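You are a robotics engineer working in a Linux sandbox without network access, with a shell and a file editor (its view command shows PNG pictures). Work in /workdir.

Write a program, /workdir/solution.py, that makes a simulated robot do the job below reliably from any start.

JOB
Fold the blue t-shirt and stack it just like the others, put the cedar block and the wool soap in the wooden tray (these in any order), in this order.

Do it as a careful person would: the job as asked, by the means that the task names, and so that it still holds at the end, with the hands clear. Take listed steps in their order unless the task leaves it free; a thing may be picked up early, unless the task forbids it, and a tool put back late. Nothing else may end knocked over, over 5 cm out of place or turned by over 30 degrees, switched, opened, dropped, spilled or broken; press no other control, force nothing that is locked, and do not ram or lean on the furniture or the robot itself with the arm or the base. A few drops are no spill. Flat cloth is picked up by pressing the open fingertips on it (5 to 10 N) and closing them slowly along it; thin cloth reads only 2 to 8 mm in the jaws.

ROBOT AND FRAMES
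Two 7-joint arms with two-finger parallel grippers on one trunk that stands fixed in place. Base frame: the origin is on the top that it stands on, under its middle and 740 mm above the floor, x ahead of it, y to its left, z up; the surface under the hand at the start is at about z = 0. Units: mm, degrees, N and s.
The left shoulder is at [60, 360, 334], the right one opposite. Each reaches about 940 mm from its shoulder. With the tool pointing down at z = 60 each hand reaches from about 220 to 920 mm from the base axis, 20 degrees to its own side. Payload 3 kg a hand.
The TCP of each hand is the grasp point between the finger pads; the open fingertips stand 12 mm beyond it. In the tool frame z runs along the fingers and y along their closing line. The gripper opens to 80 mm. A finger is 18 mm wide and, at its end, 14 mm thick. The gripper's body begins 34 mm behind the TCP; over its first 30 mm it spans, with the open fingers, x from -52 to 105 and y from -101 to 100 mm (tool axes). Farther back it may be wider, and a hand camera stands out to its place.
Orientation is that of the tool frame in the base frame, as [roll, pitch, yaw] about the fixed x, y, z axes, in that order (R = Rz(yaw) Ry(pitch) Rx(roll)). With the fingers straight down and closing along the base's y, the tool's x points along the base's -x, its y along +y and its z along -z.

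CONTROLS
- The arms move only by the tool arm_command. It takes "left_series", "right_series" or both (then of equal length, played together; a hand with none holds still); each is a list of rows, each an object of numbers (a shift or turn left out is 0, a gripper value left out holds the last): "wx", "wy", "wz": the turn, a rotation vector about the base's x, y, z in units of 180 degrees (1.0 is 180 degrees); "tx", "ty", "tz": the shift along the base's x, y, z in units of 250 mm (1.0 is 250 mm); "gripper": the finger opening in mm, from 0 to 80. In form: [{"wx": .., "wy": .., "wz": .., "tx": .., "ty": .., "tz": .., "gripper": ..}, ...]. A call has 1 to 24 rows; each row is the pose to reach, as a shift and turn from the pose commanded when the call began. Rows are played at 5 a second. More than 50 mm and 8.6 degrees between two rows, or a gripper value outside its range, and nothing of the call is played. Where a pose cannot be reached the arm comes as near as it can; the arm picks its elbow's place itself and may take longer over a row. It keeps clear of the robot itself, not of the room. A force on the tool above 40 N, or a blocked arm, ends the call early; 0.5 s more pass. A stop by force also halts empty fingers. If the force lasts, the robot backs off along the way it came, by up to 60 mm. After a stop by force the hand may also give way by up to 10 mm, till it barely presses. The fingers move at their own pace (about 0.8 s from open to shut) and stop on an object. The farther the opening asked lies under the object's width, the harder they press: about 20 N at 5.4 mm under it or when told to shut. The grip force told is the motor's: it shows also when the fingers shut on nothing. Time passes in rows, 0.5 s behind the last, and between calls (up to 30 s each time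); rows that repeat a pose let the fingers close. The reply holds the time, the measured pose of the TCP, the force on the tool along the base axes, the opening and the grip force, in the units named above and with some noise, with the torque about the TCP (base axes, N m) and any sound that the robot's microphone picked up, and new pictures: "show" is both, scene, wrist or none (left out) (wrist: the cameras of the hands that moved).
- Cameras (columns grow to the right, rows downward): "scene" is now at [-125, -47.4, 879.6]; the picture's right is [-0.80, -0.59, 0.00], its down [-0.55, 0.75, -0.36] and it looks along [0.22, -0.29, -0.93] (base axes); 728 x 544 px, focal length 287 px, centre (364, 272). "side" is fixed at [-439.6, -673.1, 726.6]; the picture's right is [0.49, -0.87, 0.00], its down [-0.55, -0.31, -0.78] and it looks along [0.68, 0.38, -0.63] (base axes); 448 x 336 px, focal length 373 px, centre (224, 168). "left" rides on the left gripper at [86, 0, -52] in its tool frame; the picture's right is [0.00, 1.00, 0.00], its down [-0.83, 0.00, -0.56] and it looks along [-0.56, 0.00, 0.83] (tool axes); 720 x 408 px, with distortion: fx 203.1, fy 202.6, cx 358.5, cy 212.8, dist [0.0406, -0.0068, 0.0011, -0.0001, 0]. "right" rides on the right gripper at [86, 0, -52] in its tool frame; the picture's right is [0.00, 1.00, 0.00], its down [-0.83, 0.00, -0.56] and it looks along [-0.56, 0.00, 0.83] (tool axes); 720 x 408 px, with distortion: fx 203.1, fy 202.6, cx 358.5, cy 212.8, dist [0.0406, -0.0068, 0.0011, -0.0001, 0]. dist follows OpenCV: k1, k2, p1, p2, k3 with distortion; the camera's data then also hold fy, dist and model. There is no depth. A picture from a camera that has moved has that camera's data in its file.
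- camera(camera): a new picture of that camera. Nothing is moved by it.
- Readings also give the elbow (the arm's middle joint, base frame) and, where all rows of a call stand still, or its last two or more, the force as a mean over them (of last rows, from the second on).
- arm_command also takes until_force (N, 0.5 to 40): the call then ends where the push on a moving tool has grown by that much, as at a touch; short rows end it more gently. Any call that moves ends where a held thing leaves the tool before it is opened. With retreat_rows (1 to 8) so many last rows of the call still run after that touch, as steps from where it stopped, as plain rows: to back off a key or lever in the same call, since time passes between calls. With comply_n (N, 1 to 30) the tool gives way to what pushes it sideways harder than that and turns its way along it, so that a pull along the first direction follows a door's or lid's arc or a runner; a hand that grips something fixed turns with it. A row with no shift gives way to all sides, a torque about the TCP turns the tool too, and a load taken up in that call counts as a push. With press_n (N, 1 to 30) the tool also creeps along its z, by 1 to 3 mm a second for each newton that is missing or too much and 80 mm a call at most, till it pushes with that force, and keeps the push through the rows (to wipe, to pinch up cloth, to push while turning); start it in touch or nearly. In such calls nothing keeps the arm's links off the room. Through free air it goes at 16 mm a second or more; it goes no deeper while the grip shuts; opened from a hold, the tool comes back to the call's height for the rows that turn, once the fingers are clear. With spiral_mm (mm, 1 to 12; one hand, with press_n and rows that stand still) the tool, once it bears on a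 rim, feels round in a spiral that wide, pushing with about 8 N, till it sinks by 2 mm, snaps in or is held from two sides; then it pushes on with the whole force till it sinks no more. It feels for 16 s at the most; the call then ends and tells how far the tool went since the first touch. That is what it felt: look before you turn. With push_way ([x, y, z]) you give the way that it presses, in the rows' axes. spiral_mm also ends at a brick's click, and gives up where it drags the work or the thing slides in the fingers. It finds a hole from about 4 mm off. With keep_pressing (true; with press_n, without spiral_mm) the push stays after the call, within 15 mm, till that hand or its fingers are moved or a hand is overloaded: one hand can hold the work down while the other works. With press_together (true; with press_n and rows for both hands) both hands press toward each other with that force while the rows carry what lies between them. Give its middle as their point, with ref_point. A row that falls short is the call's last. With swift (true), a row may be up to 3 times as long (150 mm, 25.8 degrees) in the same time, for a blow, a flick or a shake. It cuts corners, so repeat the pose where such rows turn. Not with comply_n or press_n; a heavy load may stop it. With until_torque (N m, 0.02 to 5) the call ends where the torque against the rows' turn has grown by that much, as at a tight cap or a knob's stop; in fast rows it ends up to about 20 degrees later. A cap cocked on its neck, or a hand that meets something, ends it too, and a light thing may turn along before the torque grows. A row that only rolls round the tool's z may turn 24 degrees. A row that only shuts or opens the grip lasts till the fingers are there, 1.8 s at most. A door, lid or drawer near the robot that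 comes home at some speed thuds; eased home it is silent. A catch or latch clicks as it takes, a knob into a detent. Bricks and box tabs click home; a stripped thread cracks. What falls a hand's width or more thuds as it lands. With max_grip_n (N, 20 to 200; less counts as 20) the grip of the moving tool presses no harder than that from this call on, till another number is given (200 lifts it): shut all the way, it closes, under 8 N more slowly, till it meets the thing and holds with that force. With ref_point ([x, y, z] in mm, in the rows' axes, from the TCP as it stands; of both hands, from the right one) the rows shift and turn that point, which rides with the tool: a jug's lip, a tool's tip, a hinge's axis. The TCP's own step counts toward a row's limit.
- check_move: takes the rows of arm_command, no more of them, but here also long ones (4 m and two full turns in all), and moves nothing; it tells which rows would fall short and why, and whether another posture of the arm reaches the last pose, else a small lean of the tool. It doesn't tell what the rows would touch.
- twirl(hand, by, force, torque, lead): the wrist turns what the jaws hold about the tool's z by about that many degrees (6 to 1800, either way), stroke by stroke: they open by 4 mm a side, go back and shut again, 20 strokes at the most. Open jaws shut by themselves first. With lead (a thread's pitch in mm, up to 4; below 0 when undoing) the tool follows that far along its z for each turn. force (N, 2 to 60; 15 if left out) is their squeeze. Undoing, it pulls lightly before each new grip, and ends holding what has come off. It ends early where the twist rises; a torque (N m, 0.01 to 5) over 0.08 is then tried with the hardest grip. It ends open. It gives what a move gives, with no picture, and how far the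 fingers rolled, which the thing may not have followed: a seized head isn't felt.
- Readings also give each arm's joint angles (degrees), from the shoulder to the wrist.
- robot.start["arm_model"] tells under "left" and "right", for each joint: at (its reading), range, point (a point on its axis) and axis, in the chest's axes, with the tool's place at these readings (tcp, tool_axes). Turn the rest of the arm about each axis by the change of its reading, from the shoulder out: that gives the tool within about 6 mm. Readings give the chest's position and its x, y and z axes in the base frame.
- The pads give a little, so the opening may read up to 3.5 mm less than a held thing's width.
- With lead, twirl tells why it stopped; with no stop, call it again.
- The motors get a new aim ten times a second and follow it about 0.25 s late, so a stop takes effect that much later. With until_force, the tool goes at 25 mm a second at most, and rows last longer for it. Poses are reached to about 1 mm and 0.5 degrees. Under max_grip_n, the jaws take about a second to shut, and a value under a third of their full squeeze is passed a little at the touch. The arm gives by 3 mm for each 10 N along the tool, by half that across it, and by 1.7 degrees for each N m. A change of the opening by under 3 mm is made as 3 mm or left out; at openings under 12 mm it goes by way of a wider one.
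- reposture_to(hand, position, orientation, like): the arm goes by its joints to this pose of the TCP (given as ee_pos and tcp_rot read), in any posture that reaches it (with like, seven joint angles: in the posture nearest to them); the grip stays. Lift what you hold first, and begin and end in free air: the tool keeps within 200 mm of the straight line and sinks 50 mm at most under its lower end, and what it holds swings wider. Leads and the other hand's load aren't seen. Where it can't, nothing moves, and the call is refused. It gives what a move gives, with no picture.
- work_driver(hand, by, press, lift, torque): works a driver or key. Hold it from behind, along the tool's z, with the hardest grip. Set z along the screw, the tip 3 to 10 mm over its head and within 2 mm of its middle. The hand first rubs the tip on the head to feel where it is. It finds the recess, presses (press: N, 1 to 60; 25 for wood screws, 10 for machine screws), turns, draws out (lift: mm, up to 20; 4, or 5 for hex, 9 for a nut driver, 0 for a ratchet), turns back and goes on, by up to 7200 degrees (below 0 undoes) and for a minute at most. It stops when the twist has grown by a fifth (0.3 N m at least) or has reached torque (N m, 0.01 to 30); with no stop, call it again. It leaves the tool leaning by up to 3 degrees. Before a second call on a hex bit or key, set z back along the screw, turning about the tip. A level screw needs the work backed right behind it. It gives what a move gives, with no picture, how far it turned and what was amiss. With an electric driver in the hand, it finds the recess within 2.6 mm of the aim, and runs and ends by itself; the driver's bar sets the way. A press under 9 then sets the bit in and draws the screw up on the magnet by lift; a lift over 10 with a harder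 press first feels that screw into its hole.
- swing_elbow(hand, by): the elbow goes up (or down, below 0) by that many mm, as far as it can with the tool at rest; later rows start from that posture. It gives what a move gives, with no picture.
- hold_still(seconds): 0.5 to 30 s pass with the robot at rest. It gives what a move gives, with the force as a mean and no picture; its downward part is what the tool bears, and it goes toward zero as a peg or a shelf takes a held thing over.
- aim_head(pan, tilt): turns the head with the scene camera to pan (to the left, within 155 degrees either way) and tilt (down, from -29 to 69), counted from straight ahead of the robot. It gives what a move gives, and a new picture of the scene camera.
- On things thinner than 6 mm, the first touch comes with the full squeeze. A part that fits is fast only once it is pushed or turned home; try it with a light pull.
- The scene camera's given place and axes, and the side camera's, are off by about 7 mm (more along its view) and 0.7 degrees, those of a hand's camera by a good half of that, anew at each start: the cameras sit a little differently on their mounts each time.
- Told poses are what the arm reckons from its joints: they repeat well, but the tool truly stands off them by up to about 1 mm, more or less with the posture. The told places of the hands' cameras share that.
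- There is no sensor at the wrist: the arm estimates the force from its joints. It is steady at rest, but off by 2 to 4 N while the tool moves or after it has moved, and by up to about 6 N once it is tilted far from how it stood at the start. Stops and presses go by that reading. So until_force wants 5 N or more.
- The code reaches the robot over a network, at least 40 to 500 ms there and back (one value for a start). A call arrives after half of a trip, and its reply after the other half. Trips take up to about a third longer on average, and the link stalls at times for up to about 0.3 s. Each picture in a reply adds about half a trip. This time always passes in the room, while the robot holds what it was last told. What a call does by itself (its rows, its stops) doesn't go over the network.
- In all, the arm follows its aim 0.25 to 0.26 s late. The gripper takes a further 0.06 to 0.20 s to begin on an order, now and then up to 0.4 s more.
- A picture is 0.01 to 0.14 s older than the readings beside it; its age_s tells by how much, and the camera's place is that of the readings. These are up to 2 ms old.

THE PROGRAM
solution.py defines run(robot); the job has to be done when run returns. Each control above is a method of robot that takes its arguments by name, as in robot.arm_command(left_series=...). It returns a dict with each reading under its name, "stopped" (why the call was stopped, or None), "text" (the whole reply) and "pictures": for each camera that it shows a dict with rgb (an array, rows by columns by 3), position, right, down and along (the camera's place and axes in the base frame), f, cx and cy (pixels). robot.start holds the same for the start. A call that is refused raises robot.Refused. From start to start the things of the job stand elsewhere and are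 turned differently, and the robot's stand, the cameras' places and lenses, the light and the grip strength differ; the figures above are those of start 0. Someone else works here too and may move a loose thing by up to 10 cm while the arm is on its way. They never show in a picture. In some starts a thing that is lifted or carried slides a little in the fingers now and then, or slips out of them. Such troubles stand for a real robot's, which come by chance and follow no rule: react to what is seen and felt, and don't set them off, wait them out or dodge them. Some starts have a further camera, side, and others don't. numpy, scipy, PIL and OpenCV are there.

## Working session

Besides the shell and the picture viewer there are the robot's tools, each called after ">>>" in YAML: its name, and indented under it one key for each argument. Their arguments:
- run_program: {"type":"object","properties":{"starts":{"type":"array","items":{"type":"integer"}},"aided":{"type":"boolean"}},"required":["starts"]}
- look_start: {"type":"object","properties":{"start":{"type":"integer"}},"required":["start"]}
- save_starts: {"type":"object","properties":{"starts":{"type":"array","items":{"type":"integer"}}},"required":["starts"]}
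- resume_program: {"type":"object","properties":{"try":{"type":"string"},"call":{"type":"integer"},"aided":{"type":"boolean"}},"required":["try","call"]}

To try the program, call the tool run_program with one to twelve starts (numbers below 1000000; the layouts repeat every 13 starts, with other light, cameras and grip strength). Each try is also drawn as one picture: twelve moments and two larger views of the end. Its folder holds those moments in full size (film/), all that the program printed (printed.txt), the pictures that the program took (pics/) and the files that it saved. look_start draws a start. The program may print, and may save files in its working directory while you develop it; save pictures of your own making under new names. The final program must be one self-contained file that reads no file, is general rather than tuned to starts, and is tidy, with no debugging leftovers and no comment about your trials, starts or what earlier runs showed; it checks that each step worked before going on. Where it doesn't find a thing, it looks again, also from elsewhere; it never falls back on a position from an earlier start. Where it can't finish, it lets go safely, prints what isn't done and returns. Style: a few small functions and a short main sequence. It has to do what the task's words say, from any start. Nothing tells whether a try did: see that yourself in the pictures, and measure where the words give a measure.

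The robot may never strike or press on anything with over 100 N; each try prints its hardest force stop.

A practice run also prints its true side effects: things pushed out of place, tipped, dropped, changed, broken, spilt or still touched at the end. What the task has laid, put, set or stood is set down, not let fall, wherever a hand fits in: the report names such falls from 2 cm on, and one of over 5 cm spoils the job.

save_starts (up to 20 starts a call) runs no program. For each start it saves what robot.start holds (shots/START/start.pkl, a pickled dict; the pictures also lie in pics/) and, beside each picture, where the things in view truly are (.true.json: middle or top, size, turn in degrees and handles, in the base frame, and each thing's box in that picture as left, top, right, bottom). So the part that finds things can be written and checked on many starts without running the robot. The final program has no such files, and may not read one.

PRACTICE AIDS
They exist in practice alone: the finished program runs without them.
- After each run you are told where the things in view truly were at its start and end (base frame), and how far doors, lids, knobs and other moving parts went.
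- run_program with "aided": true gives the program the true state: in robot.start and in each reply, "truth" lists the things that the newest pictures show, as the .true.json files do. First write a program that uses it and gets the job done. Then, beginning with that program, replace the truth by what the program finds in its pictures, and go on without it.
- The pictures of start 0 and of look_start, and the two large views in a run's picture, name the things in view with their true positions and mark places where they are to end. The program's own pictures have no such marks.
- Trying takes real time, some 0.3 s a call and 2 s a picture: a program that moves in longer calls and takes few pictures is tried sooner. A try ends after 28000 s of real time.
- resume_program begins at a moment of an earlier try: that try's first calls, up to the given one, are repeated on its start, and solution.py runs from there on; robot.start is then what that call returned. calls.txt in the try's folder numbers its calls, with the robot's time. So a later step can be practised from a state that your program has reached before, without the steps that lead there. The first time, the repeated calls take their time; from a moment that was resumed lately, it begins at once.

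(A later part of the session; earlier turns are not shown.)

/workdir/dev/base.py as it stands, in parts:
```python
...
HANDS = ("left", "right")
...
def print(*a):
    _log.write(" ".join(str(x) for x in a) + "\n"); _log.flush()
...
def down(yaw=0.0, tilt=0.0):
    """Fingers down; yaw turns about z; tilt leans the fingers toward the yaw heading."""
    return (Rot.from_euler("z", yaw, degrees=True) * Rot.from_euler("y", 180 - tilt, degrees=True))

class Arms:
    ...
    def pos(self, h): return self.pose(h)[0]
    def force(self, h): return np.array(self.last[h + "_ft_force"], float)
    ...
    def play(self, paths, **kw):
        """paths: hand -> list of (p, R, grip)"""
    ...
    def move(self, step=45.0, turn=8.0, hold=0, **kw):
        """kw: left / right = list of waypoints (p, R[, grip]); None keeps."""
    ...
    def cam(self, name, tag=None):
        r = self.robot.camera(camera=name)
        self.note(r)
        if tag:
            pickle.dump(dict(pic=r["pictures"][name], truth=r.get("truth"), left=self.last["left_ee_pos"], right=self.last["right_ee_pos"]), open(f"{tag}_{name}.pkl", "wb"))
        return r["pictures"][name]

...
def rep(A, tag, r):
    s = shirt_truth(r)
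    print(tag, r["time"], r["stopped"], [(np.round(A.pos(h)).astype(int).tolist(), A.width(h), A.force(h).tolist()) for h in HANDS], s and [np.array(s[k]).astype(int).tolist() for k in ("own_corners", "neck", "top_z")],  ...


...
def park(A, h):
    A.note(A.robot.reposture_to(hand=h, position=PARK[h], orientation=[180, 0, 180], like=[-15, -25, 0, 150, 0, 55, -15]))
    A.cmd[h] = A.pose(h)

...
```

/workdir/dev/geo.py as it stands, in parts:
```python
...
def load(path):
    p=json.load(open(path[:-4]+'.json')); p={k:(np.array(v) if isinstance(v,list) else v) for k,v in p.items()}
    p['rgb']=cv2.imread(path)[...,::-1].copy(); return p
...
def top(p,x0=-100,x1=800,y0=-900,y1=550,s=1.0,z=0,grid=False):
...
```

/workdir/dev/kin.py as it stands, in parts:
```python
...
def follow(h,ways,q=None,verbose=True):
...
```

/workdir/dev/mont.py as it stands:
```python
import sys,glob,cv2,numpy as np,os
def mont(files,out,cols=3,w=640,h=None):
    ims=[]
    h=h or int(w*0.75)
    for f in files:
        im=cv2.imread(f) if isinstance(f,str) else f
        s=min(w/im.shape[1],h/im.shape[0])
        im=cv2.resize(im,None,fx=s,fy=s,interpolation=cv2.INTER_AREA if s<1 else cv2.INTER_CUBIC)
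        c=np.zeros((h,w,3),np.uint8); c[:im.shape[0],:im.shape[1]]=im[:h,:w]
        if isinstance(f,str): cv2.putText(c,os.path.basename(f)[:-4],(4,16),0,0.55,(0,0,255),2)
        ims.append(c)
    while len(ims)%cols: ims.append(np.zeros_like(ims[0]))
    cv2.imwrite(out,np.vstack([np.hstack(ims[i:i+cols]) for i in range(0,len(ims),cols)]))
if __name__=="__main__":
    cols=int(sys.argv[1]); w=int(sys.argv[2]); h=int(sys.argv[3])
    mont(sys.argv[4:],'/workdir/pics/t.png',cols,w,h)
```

View /workdir/pics/t.png

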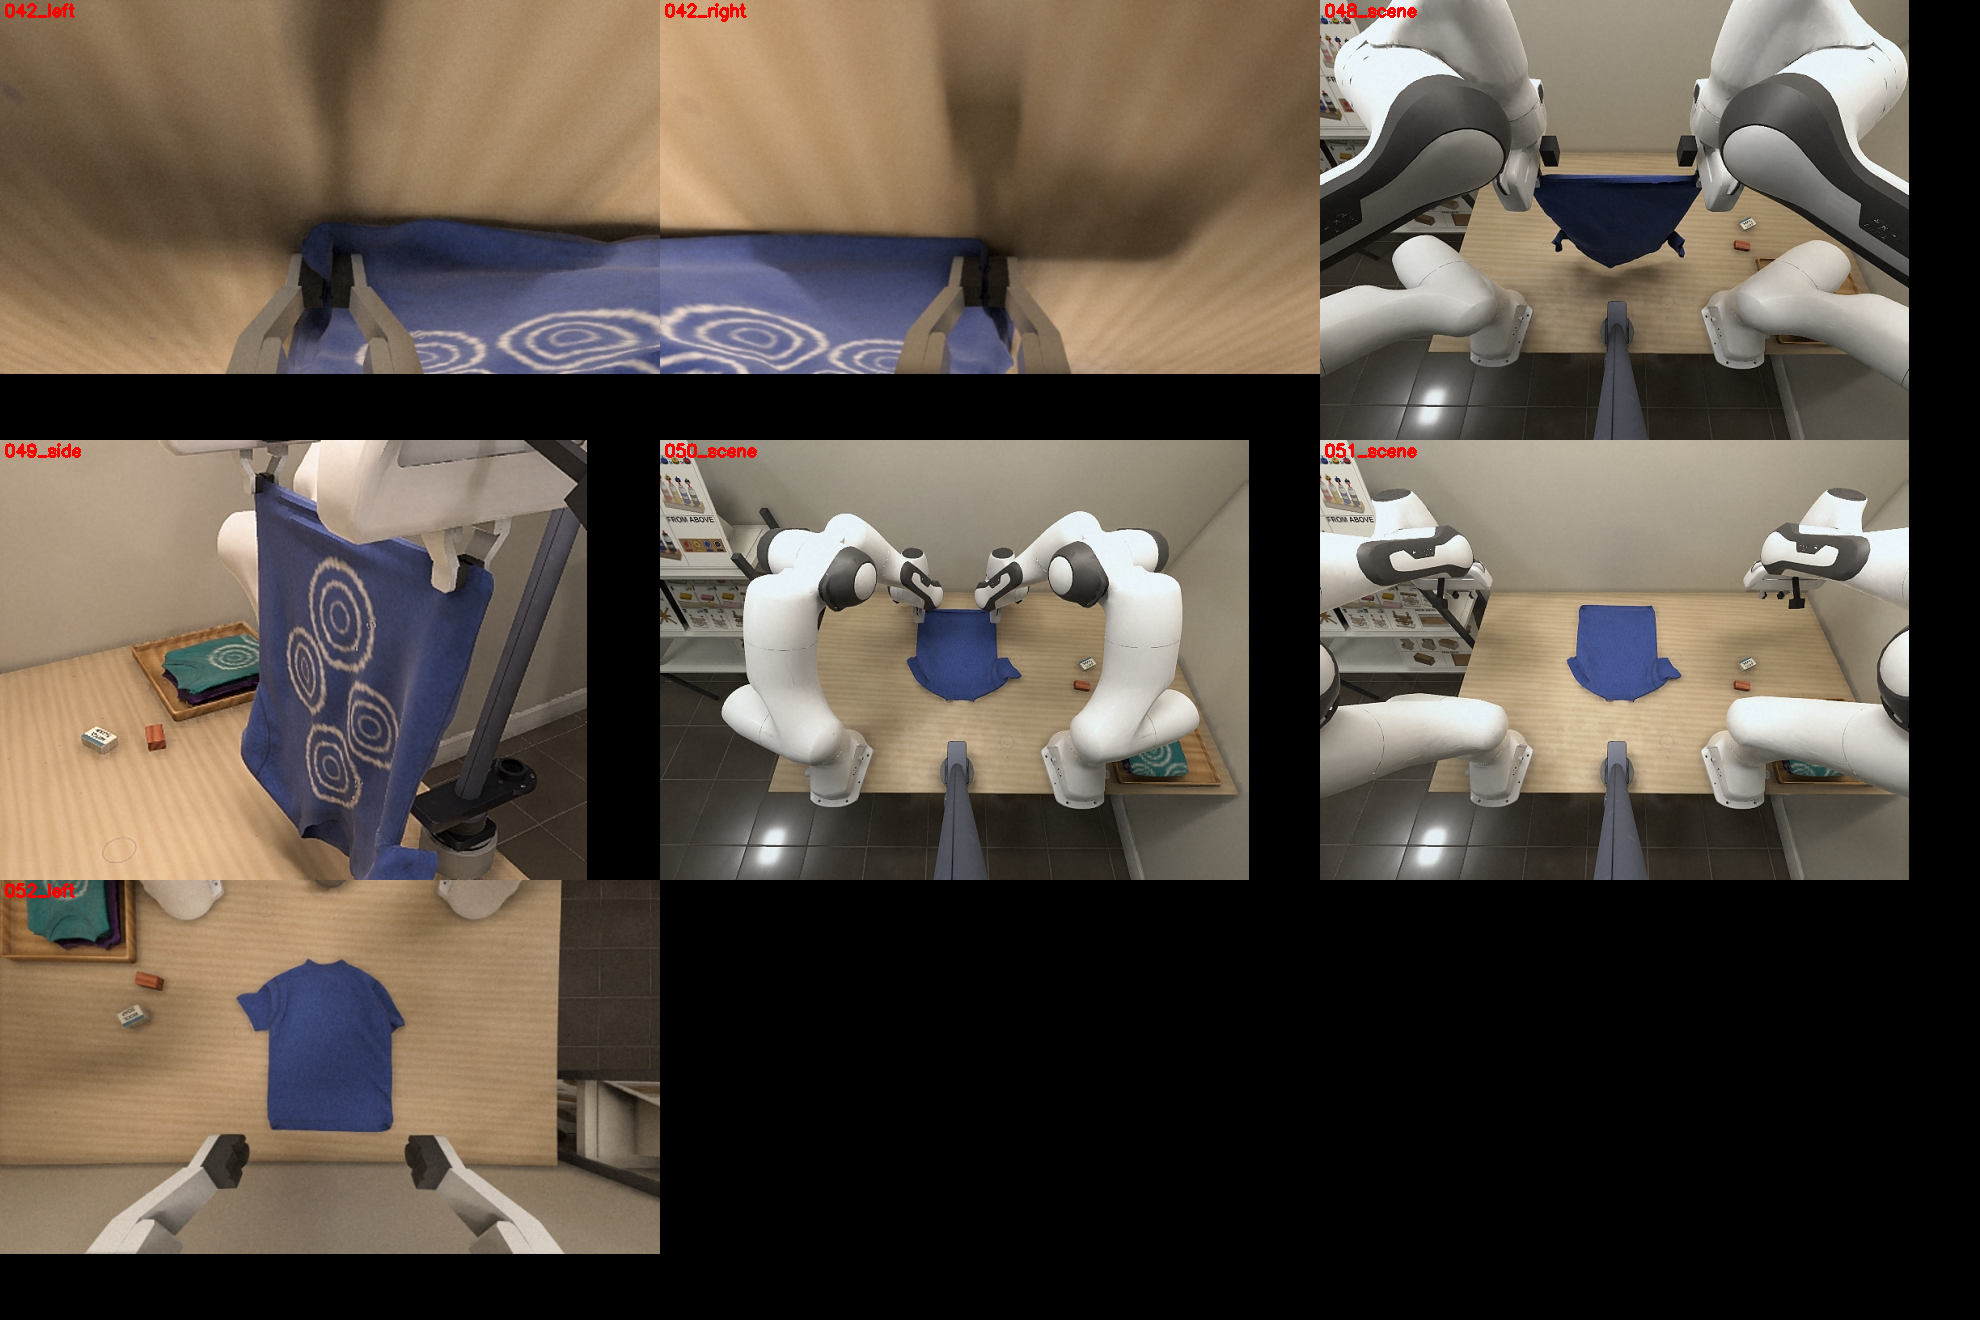

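```bash
cd /workdir/dev; python3 -c "
from geo import *
import glob
a=top(load('../runs/009_start9/pics/052_left.png'),180,720,-300,300,s=0.6,grid=True,z=3)
b=top(load('../runs/009_start9/pics/051_scene.png'),180,720,-300,300,s=0.6,grid=True,z=3)
cv2.imwrite('../pics/t.png',np.hstack([a,b])[...,::-1])
"
```

```text
(no output)
```

View /workdir/pics/t.png

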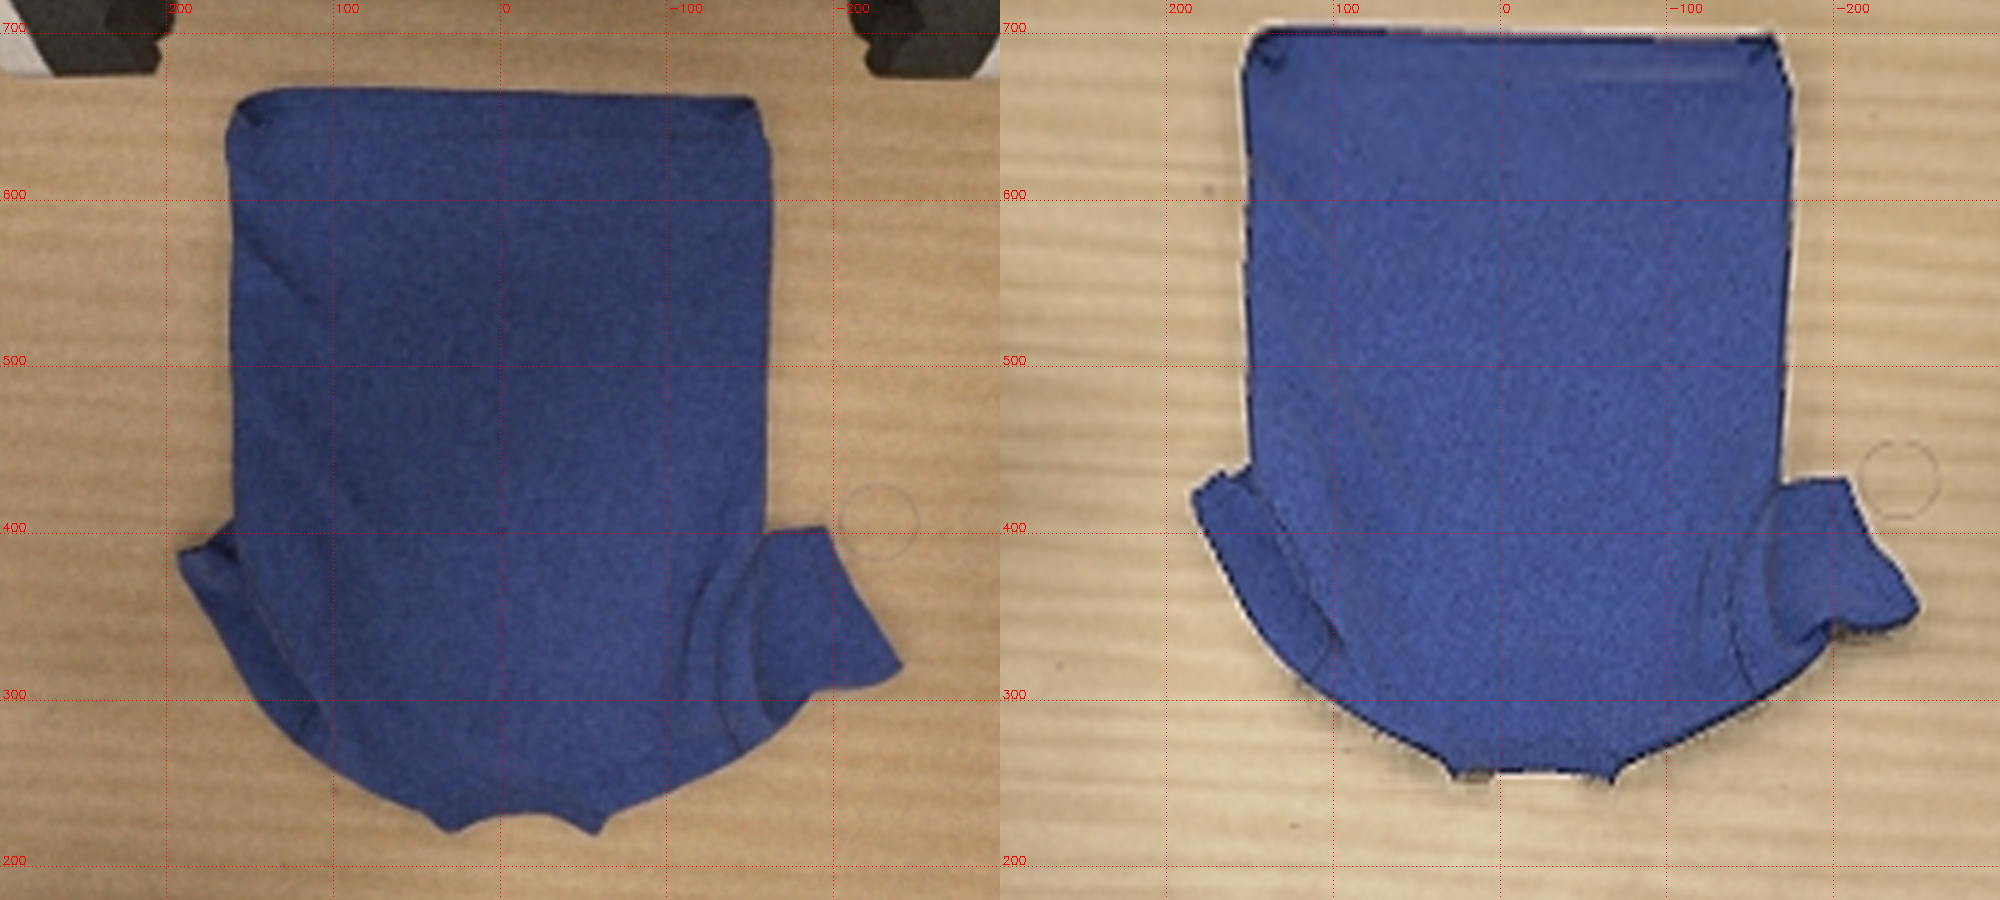

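```bash
cd /workdir; cat >> dev/base.py <<'EOF'

def scoop(A, spots, opening=40, z=14.0, show=None, rows=6):
    """spots: hand -> (xy of the pinning finger's pad, outward unit vector, R)"""
    ways = {}
    for h, (xy, out, R) in spots.items():
        c = np.array(xy, float) + np.array(out) * opening / 2
        ways[h] = [([*c, 60], R, opening), ([*c, 24], R), ([*c, z], R)]
    A.move(**ways, hold=1)
    print("  down", [(A.pos(h), A.force(h)) for h in spots])
    paths = {}
    for h, (xy, out, R) in spots.items():
        paths[h] = [([*(np.array(xy, float) + np.array(out) * (g + 3) / 2), z], R, g) for g in np.linspace(opening, 0, rows + 1)[1:]]
    r = A.play(paths, **({"show": show} if show else {}))
    rep(A, "scooped", r)
    return r

def arc(a, b, n, hfac=0.8, z0=14, z1=24):
    a, b = np.array(a, float), np.array(b, float)
    rad = np.linalg.norm(b - a) / 2
    return [[*(a + (b - a) * (1 - math.cos(t)) / 2), z0 + (z1 - z0) * t / math.pi + hfac * rad * math.sin(t)] for t in np.linspace(0, math.pi, n + 1)[1:]]

def topview(A, h, x=560, y=0, z=400):
    return A.move(**{h: ([x, y, z], down(0, -34), 80)}, show="wrist")
EOF
cat > dev/e1.py <<'EOF'
def side(A, near, far, sleeve, out_at, hem, s, line):
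    R = down(0)
    A.move(**{near: ([sleeve[0], sleeve[1] + 20 * s, 120], R)})
    A.move(**{far: [([600, -s * 200, 200], R), ([hem[0], hem[1] + 20 * s, 120], R)]})
    scoop(A, {near: (sleeve, (0, s), R), far: (hem, (0, s), R)}, opening=40, show="wrist")
    A.move(**{near: ([*out_at, 22], R), far: ([*hem, 20], R)}, step=20)
    n = 14
    r = A.play({near: [(p, R, None) for p in arc(out_at, (out_at[0], 2 * line - out_at[1]), n, z0=22)], far: [(p, R, None) for p in arc(hem, (hem[0], 2 * line - hem[1]), n, z0=20)]}, show="both")
    rep(A, "folded", r)
    A.cam("side")
    ways = {h: [(A.cmd[h][0] + [0, -s * 4, 0], None, 12), (A.cmd[h][0] + [0, -s * 8, 0], None, 24), (A.cmd[h][0] + [0, -s * 12, 0], None, 30), (A.cmd[h][0] + [0, -s * 30, 15], None), (A.cmd[h][0] + [0, -s * 40, 100], None)] for h in HANDS}
    A.move(**ways)
    r = A.move(**{far: ([520, -s * 400, 300], R)})
    r = topview(A, near)
    rep(A, "free", r)
    A.move(**{near: ([450, s * 400, 300], R)})

def run(robot):
    A = Arms(robot)
    A.move(left=[([450, 400, 300], down(0)), ([630, 380, 200], down(-90))])
    r = A.move(left=([710, 380, 200], None), until_force=6, step=10)
    rep(A, "wall", r)
    A.move(left=[([600, 380, 200], None), ([450, 400, 300], down(0))])
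    park(A, "left")
    side(A, "left", "right", (380, 162), (345, 210), (642, 135), 1, 90)
    side(A, "right", "left", (335, -207), (345, -210), (638, -133), -1, -92)
EOF
cat dev/base.py dev/e1.py > solution.py
```

```text
(no output)
```

>>> resume_program:
  try: "009_start9"
  call: 38
  aided: true

```text
start 9: the program ran to its end; ended at 186 s after 26 calls; force stops 0; side effects: none; picture: runs/010_start9/film.png
truly, at the start (base frame, mm): blue tie-dyed t-shirt middle [172.0, -134.0, 32.0], its own corners (two of the hem, then the upper outer ends) [[251.0, -129.0, 1.0], [179.0, -139.0, 1.0], [123.0, -36.0, 1.0], [227.0, -211.0, 1.0]], the middle of its top edge [88.0, -112.0, 5.0], 21% lying open; cedar block middle [289.0, -445.0, 10.0], turned -101.0 degrees; wool soap middle [377.0, -483.0, 10.0], turned -63.0 degrees; folded teal t-shirt middle [103.0, -596.0, 37.0], turned -90.0 degrees; folded purple t-shirt middle [111.0, -595.0, 16.0], turned -91.0 degrees; wooden tray middle [107.0, -632.0, 11.0], turned -90.0 degrees
truly, at the end (base frame, mm): blue tie-dyed t-shirt middle [439.0, -4.0, 8.0], its own corners (two of the hem, then the upper outer ends) [[654.0, 24.0, 7.0], [658.0, -50.0, 7.0], [338.0, 41.0, 17.0], [358.0, -29.0, 10.0]], the middle of its top edge [238.0, -9.0, 3.0], 52% lying open; cedar block middle [289.0, -445.0, 10.0], turned -101.0 degrees; wool soap middle [377.0, -483.0, 10.0], turned -63.0 degrees
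```

```bash
cd /workdir; d=$(ls -d runs/010*); echo $d; cut -c1-290 $d/log.txt | sed 's/array//g'; tail -2 $d/calls.txt | tr '\n' ';'; ls $d/pics/*.png | tail -n 14 | xargs -n1 basename | tr '\n' ' '; python3 dev/mont.py 4 500 340 $(ls $d/pics/*.png | tail -n 14)
```

```text
runs/010_start9
wall 120.8 stopped in row 3 (left hand): the force on the tool changed by as much as was asked; the commanded pose now lies on the row's line, as far along as the tool got [([650, 380, 200], 79.7, [-0.5, -1.1, 0.3]), ([450, -450, 300], 40.2, [1.5, 1.8, 2.5])] [[[644, 148, 20], [650, -144, 
  down [(([379.6, 181.7,  15.4]), ([0.4, 0.7, 6. ])), (([642.6, 155.4,  14.8]), ([-0.4,  0. ,  4.2]))]
scooped 137.4 None [([380, 164, 15], 2.5, [0.5, 1.1, 3.5]), ([642, 137, 15], 2.5, [2.2, 0.9, 4.6])] [[[650, 137, 23], [653, -140, 19], [320, -227, 8], [379, 162, 1]], [237, -7, 2], 23] 0.89
folded 143.2 None [([345, -30, 25], 2.5, [-0.5, 1.8, 1.6]), ([642, 45, 24], 2.5, [1.8, 0.7, 1.3])] [[[650, 45, 33], [652, -140, 19], [320, -227, 8], [348, -31, 5]], [236, -8, 3], 35] 0.71
free 152.4 None [([560, 0, 401], 79.6, [-0.1, -1.3, 0.3]), ([520, -399, 300], 30.5, [2.9, 0.6, 2.2])] [[[653, 24, 7], [652, -140, 19], [320, -227, 8], [357, -35, 14]], [236, -8, 3], 36] 0.71
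  down [(([ 335.3, -225.9,   14.9]), ([2.9, 0.8, 6.3])), (([ 637.9, -153.3,   14.8]), ([-1.3, -1.2,  1.7]))]
scooped 167.7 None [([638, -136, 15], 1.4, [0.3, 0.5, 3.0]), ([335, -208, 15], 2.8, [1.9, -0.4, 4.0])] [[[653, 22, 7], [657, -127, 4], [317, -208, 7], [357, -35, 14]], [237, -8, 3], 36] 0.71
folded 173.1 None [([638, -52, 25], 1.6, [1.1, 1.1, 1.3]), ([346, 27, 24], 2.8, [4.5, 0.3, 2.2])] [[[654, 24, 7], [657, -46, 8], [328, 26, 16], [358, -29, 9]], [238, -10, 3], 38] 0.51
free 182.7 None [([520, 400, 300], 30.5, [-0.9, 0.4, -0.2]), ([560, 1, 400], 80.0, [2.3, 1.1, -0.1])] [[[654, 24, 7], [658, -50, 7], [338, 41, 17], [358, -29, 10]], [238, -9, 3], 37] 0.52
63 182.7 s arm_command;64 186.1 s arm_command;068_left.png 068_right.png 070_left.png 070_right.png 070_scene.png 071_side.png 074_left.png 081_left.png 081_right.png 083_left.png 083_right.png 083_scene.png 084_side.png 087_right.png 
```

View /workdir/pics/t.png

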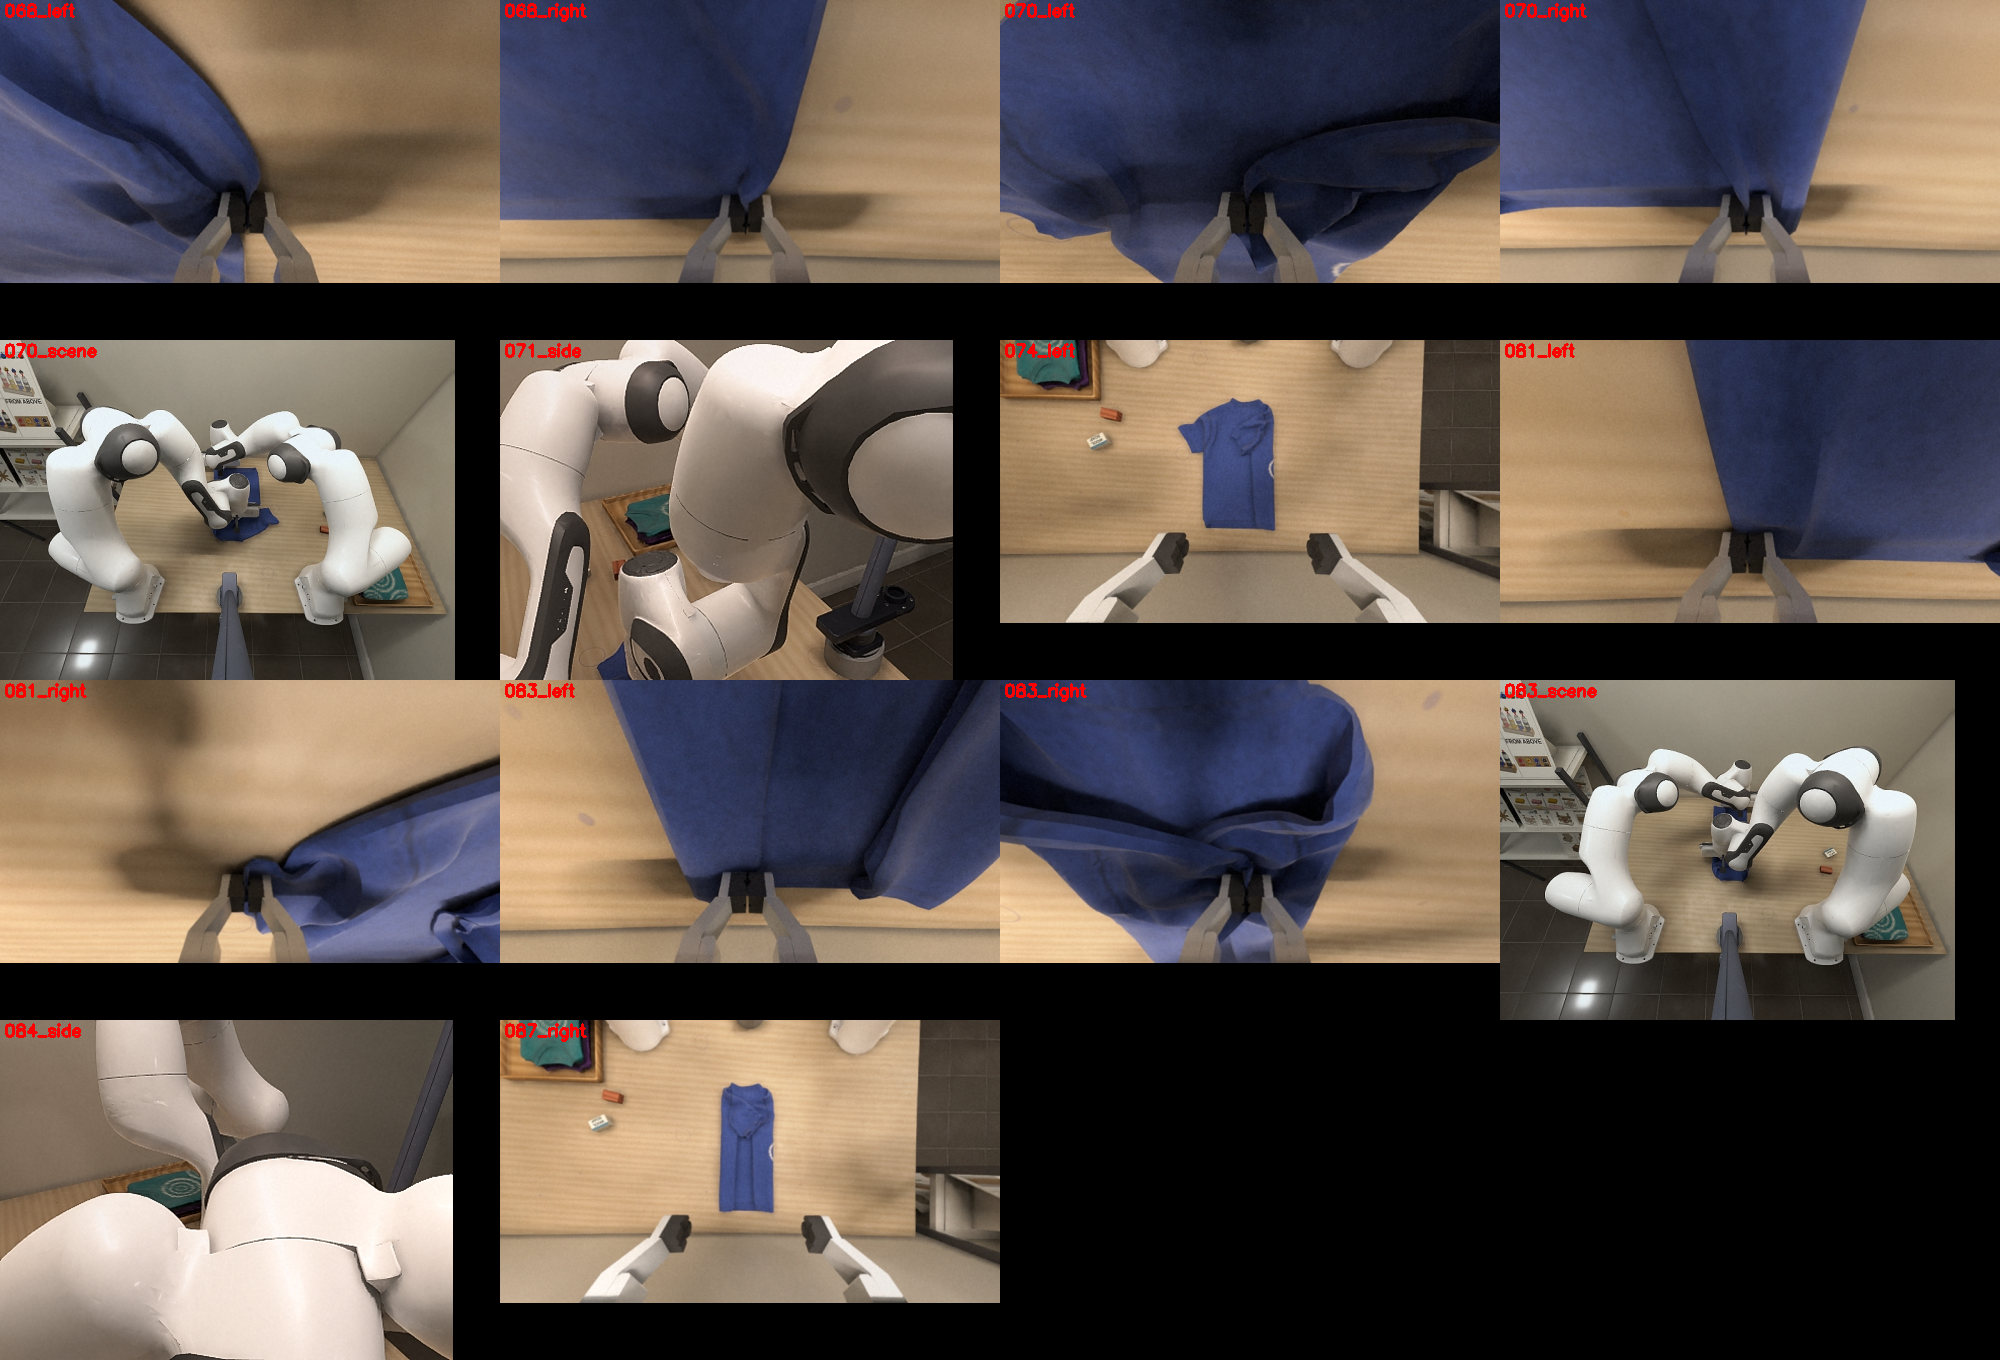

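```bash
cd /workdir/dev; python3 -c "
from geo import *
import glob
a=top(load('../runs/010_start9/pics/074_left.png'),180,720,-260,160,s=0.7,grid=True,z=5)
b=top(load('../runs/010_start9/pics/087_right.png'),180,720,-160,160,s=0.7,grid=True,z=5)
cv2.imwrite('../pics/t.png',np.hstack([a,b])[...,::-1])
"
```

```text
(no output)
```

View /workdir/pics/t.png

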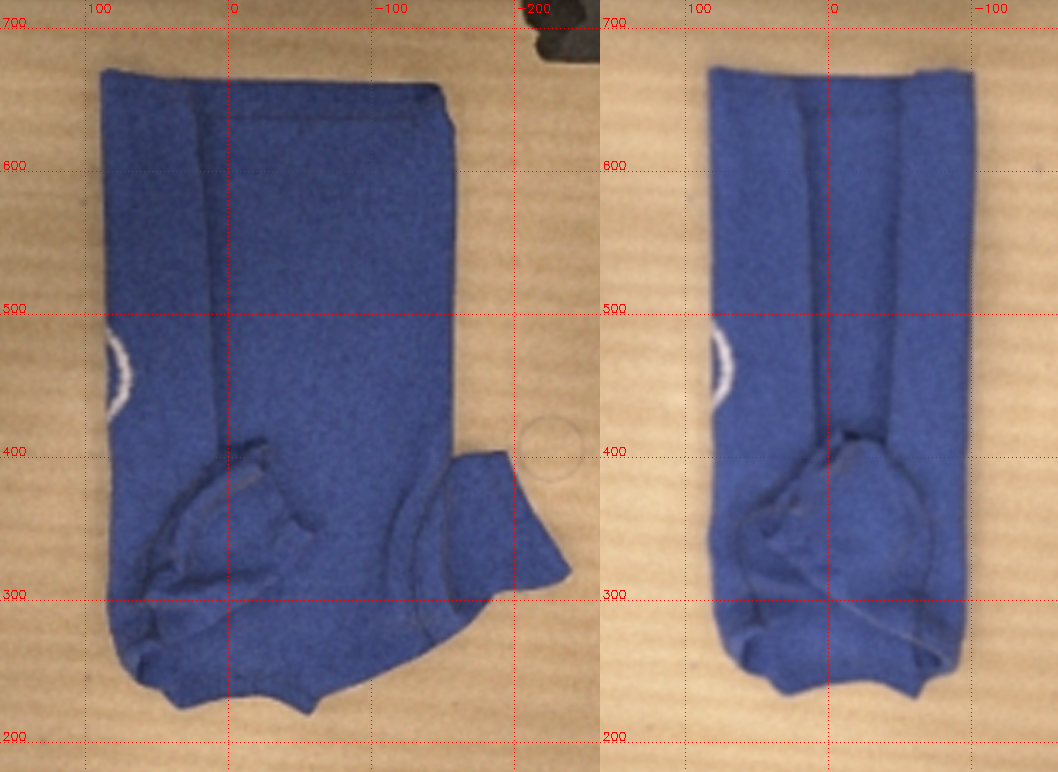

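```bash
cd /workdir/dev; python3 -c "
from kin import *
def R(a,b): return Rot.from_euler('y',b,degrees=True)*down(90,a)
print(R(25,30).as_matrix()[:,2])
for a in (0,20,30):
  for y in (-582,):
    print('tilt',a,y)
    follow('right',[([400,-200,200],R(a,0)),([215,-10,18],R(a,0)),([400,-10,260],R(a,0)),([400,-400,320],R(a,0)),([280,y,320],R(a,0)),([0,y,290],R(a,0)),([50,y,230],R(a,10)),([110,y,165],R(a,20)),([170,y,100],R(a,30)),([205,y,65],R(a,30))])
"
```

```text
[-0.45315389  0.42261826 -0.78488557]
tilt 0 -582
right [ 400. -200.  200.] err 0.0 0.0 worst 0.0 [ 18 -17   8 159   4  38 -68] elbow [  43. -353.  660.] wrist [ 319. -234.  407.]
right [215. -10.  18.] err 0.0 0.0 worst 0.0 [ 56  20   5 155 -22   5  -7] elbow [ 159. -201.  601.] wrist [204. -97. 225.]
right [400. -10. 260.] err 0.0 0.0 worst 0.0 [ 39  -5   6 136   1  49 -45] elbow [  97. -318.  656.] wrist [338. -73. 467.]
right [ 400. -400.  320.] err 0.0 0.0 worst 0.0 [ 11 -38 -16 155 -11  63 -87] elbow [ -67. -407.  631.] wrist [ 312. -404.  527.]
right [ 280. -582.  320.] err 0.0 0.0 worst 0.0 [ -16  -48  -27  158  -22   68 -116] elbow [-130. -345.  599.] wrist [ 201. -543.  527.]
right [   0. -582.  290.] err 0.0 0.0 worst 0.0 [ -64  -78  -39  170  -38   85 -160] elbow [-115. -117.  465.] wrist [ -30. -499.  497.]
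right [  50. -582.  230.] err 1.2 0.2 worst 1.2 [ -27  -99  -59  174  -66  111 -124] elbow [-255. -276.  327.] wrist [  15. -534.  447.]
right [ 110. -582.  165.] err 0.0 0.0 worst 3.3 [  -8  -81  -71  174  -75  102 -104] elbow [-255. -396.  411.] wrist [ 100. -561.  389.]
right [ 170. -582.  100.] err 0.0 0.0 worst 0.0 [ 24 -52 -87 165 -73  84 -86] elbow [-130. -536.  533.] wrist [ 197. -588.  323.]
right [ 205. -582.   65.] err 0.0 0.0 worst 0.0 [  40  -51 -100  159  -75   80  -80] elbow [ -80. -586.  524.] wrist [ 233. -597.  288.]
tilt 20 -582
right [ 400. -200.  200.] err 0.0 0.0 worst 0.0 [ 22 -18   0 162  35  34 -97] elbow [  40. -368.  660.] wrist [ 313. -260.  398.]
right [215. -10.  18.] err 0.0 0.0 worst 0.0 [  78   23   -5  144  131   10 -146] elbow [ 108. -167.  594.] wrist [166. -12. 238.]
right [400. -10. 260.] err 0.0 0.0 worst 0.0 [ 49  -9  -5 145  25  33 -66] elbow [  85. -343.  659.] wrist [ 319. -114.  443.]
right [ 400. -400.  320.] err 0.0 0.0 worst 0.0 [   4  -35  -18  153   10   65 -106] elbow [ -56. -394.  637.] wrist [ 315. -448.  523.]
right [ 280. -582.  320.] err 0.0 0.0 worst 0.0 [ -24  -36  -26  150   -1   77 -133] elbow [ -68. -344.  634.] wrist [ 216. -596.  535.]
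right [   0. -582.  290.] err 0.0 0.0 worst 0.0 [ -57  -58  -41  160  -29   93 -161] elbow [-115. -194.  554.] wrist [ -29. -575.  513.]
right [  50. -582.  230.] err 0.0 0.0 worst 0.0 [ -51  -48  -37  167  -30   81 -149] elbow [ -97. -243.  595.] wrist [  44. -582.  455.]
right [ 110. -582.  165.] err 0.0 0.0 worst 0.0 [ -43  -26  -30  168  -25   65 -137] elbow [ -23. -340.  649.] wrist [ 128. -592.  389.]
right [ 170. -582.  100.] err 0.0 0.0 worst 0.0 [ -38   -1  -19  161  -15   55 -129] elbow [ 101. -426.  651.] wrist [ 217. -601.  319.]
right [ 205. -582.   65.] err 0.0 0.0 worst 0.0 [ -38    9  -14  156   -9   50 -128] elbow [ 150. -454.  634.] wrist [ 252. -602.  284.]
tilt 30 -582
right [ 400. -200.  200.] err 0.0 0.0 worst 0.0 [  22  -18   -4  162   50   36 -113] elbow [  45. -372.  660.] wrist [ 319. -274.  396.]
right [215. -10.  18.] err 0.0 0.0 worst 0.0 [  74   21   -6  148  143   21 -163] elbow [ 119. -180.  600.] wrist [189. -41. 239.]
right [400. -10. 260.] err 0.0 0.0 worst 0.0 [ 49 -10  -5 147  45  29 -84] elbow [  82. -346.  660.] wrist [ 312. -121.  435.]
right [ 400. -400.  320.] err 0.0 0.0 worst 0.0 [  -2  -32  -18  152   21   69 -115] elbow [ -41. -382.  644.] wrist [ 320. -471.  518.]
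right [ 280. -582.  320.] err 0.0 0.0 worst 0.0 [ -28  -28  -25  145    8   84 -141] elbow [ -31. -351.  647.] wrist [ 224. -627.  533.]
right [   0. -582.  290.] err 0.0 0.0 worst 0.0 [ -56  -47  -41  155  -23   96 -165] elbow [ -91. -234.  595.] wrist [ -23. -612.  512.]
right [  50. -582.  230.] err 0.0 0.0 worst 0.0 [ -51  -37  -37  162  -23   84 -154] elbow [ -64. -284.  626.] wrist [  50. -617.  452.]
right [ 110. -582.  165.] err 0.0 0.0 worst 0.0 [ -46  -18  -28  162  -15   70 -145] elbow [  14. -368.  657.] wrist [ 136. -623.  385.]
right [ 170. -582.  100.] err 0.0 0.0 worst 0.0 [ -43    4  -16  156   -6   62 -136] elbow [ 118. -446.  644.] wrist [ 222. -631.  313.]
right [ 205. -582.   65.] err 0.0 0.0 worst 0.0 [ -43   13  -11  151   -2   57 -135] elbow [ 158. -473.  624.] wrist [ 256. -632.  278.]
```

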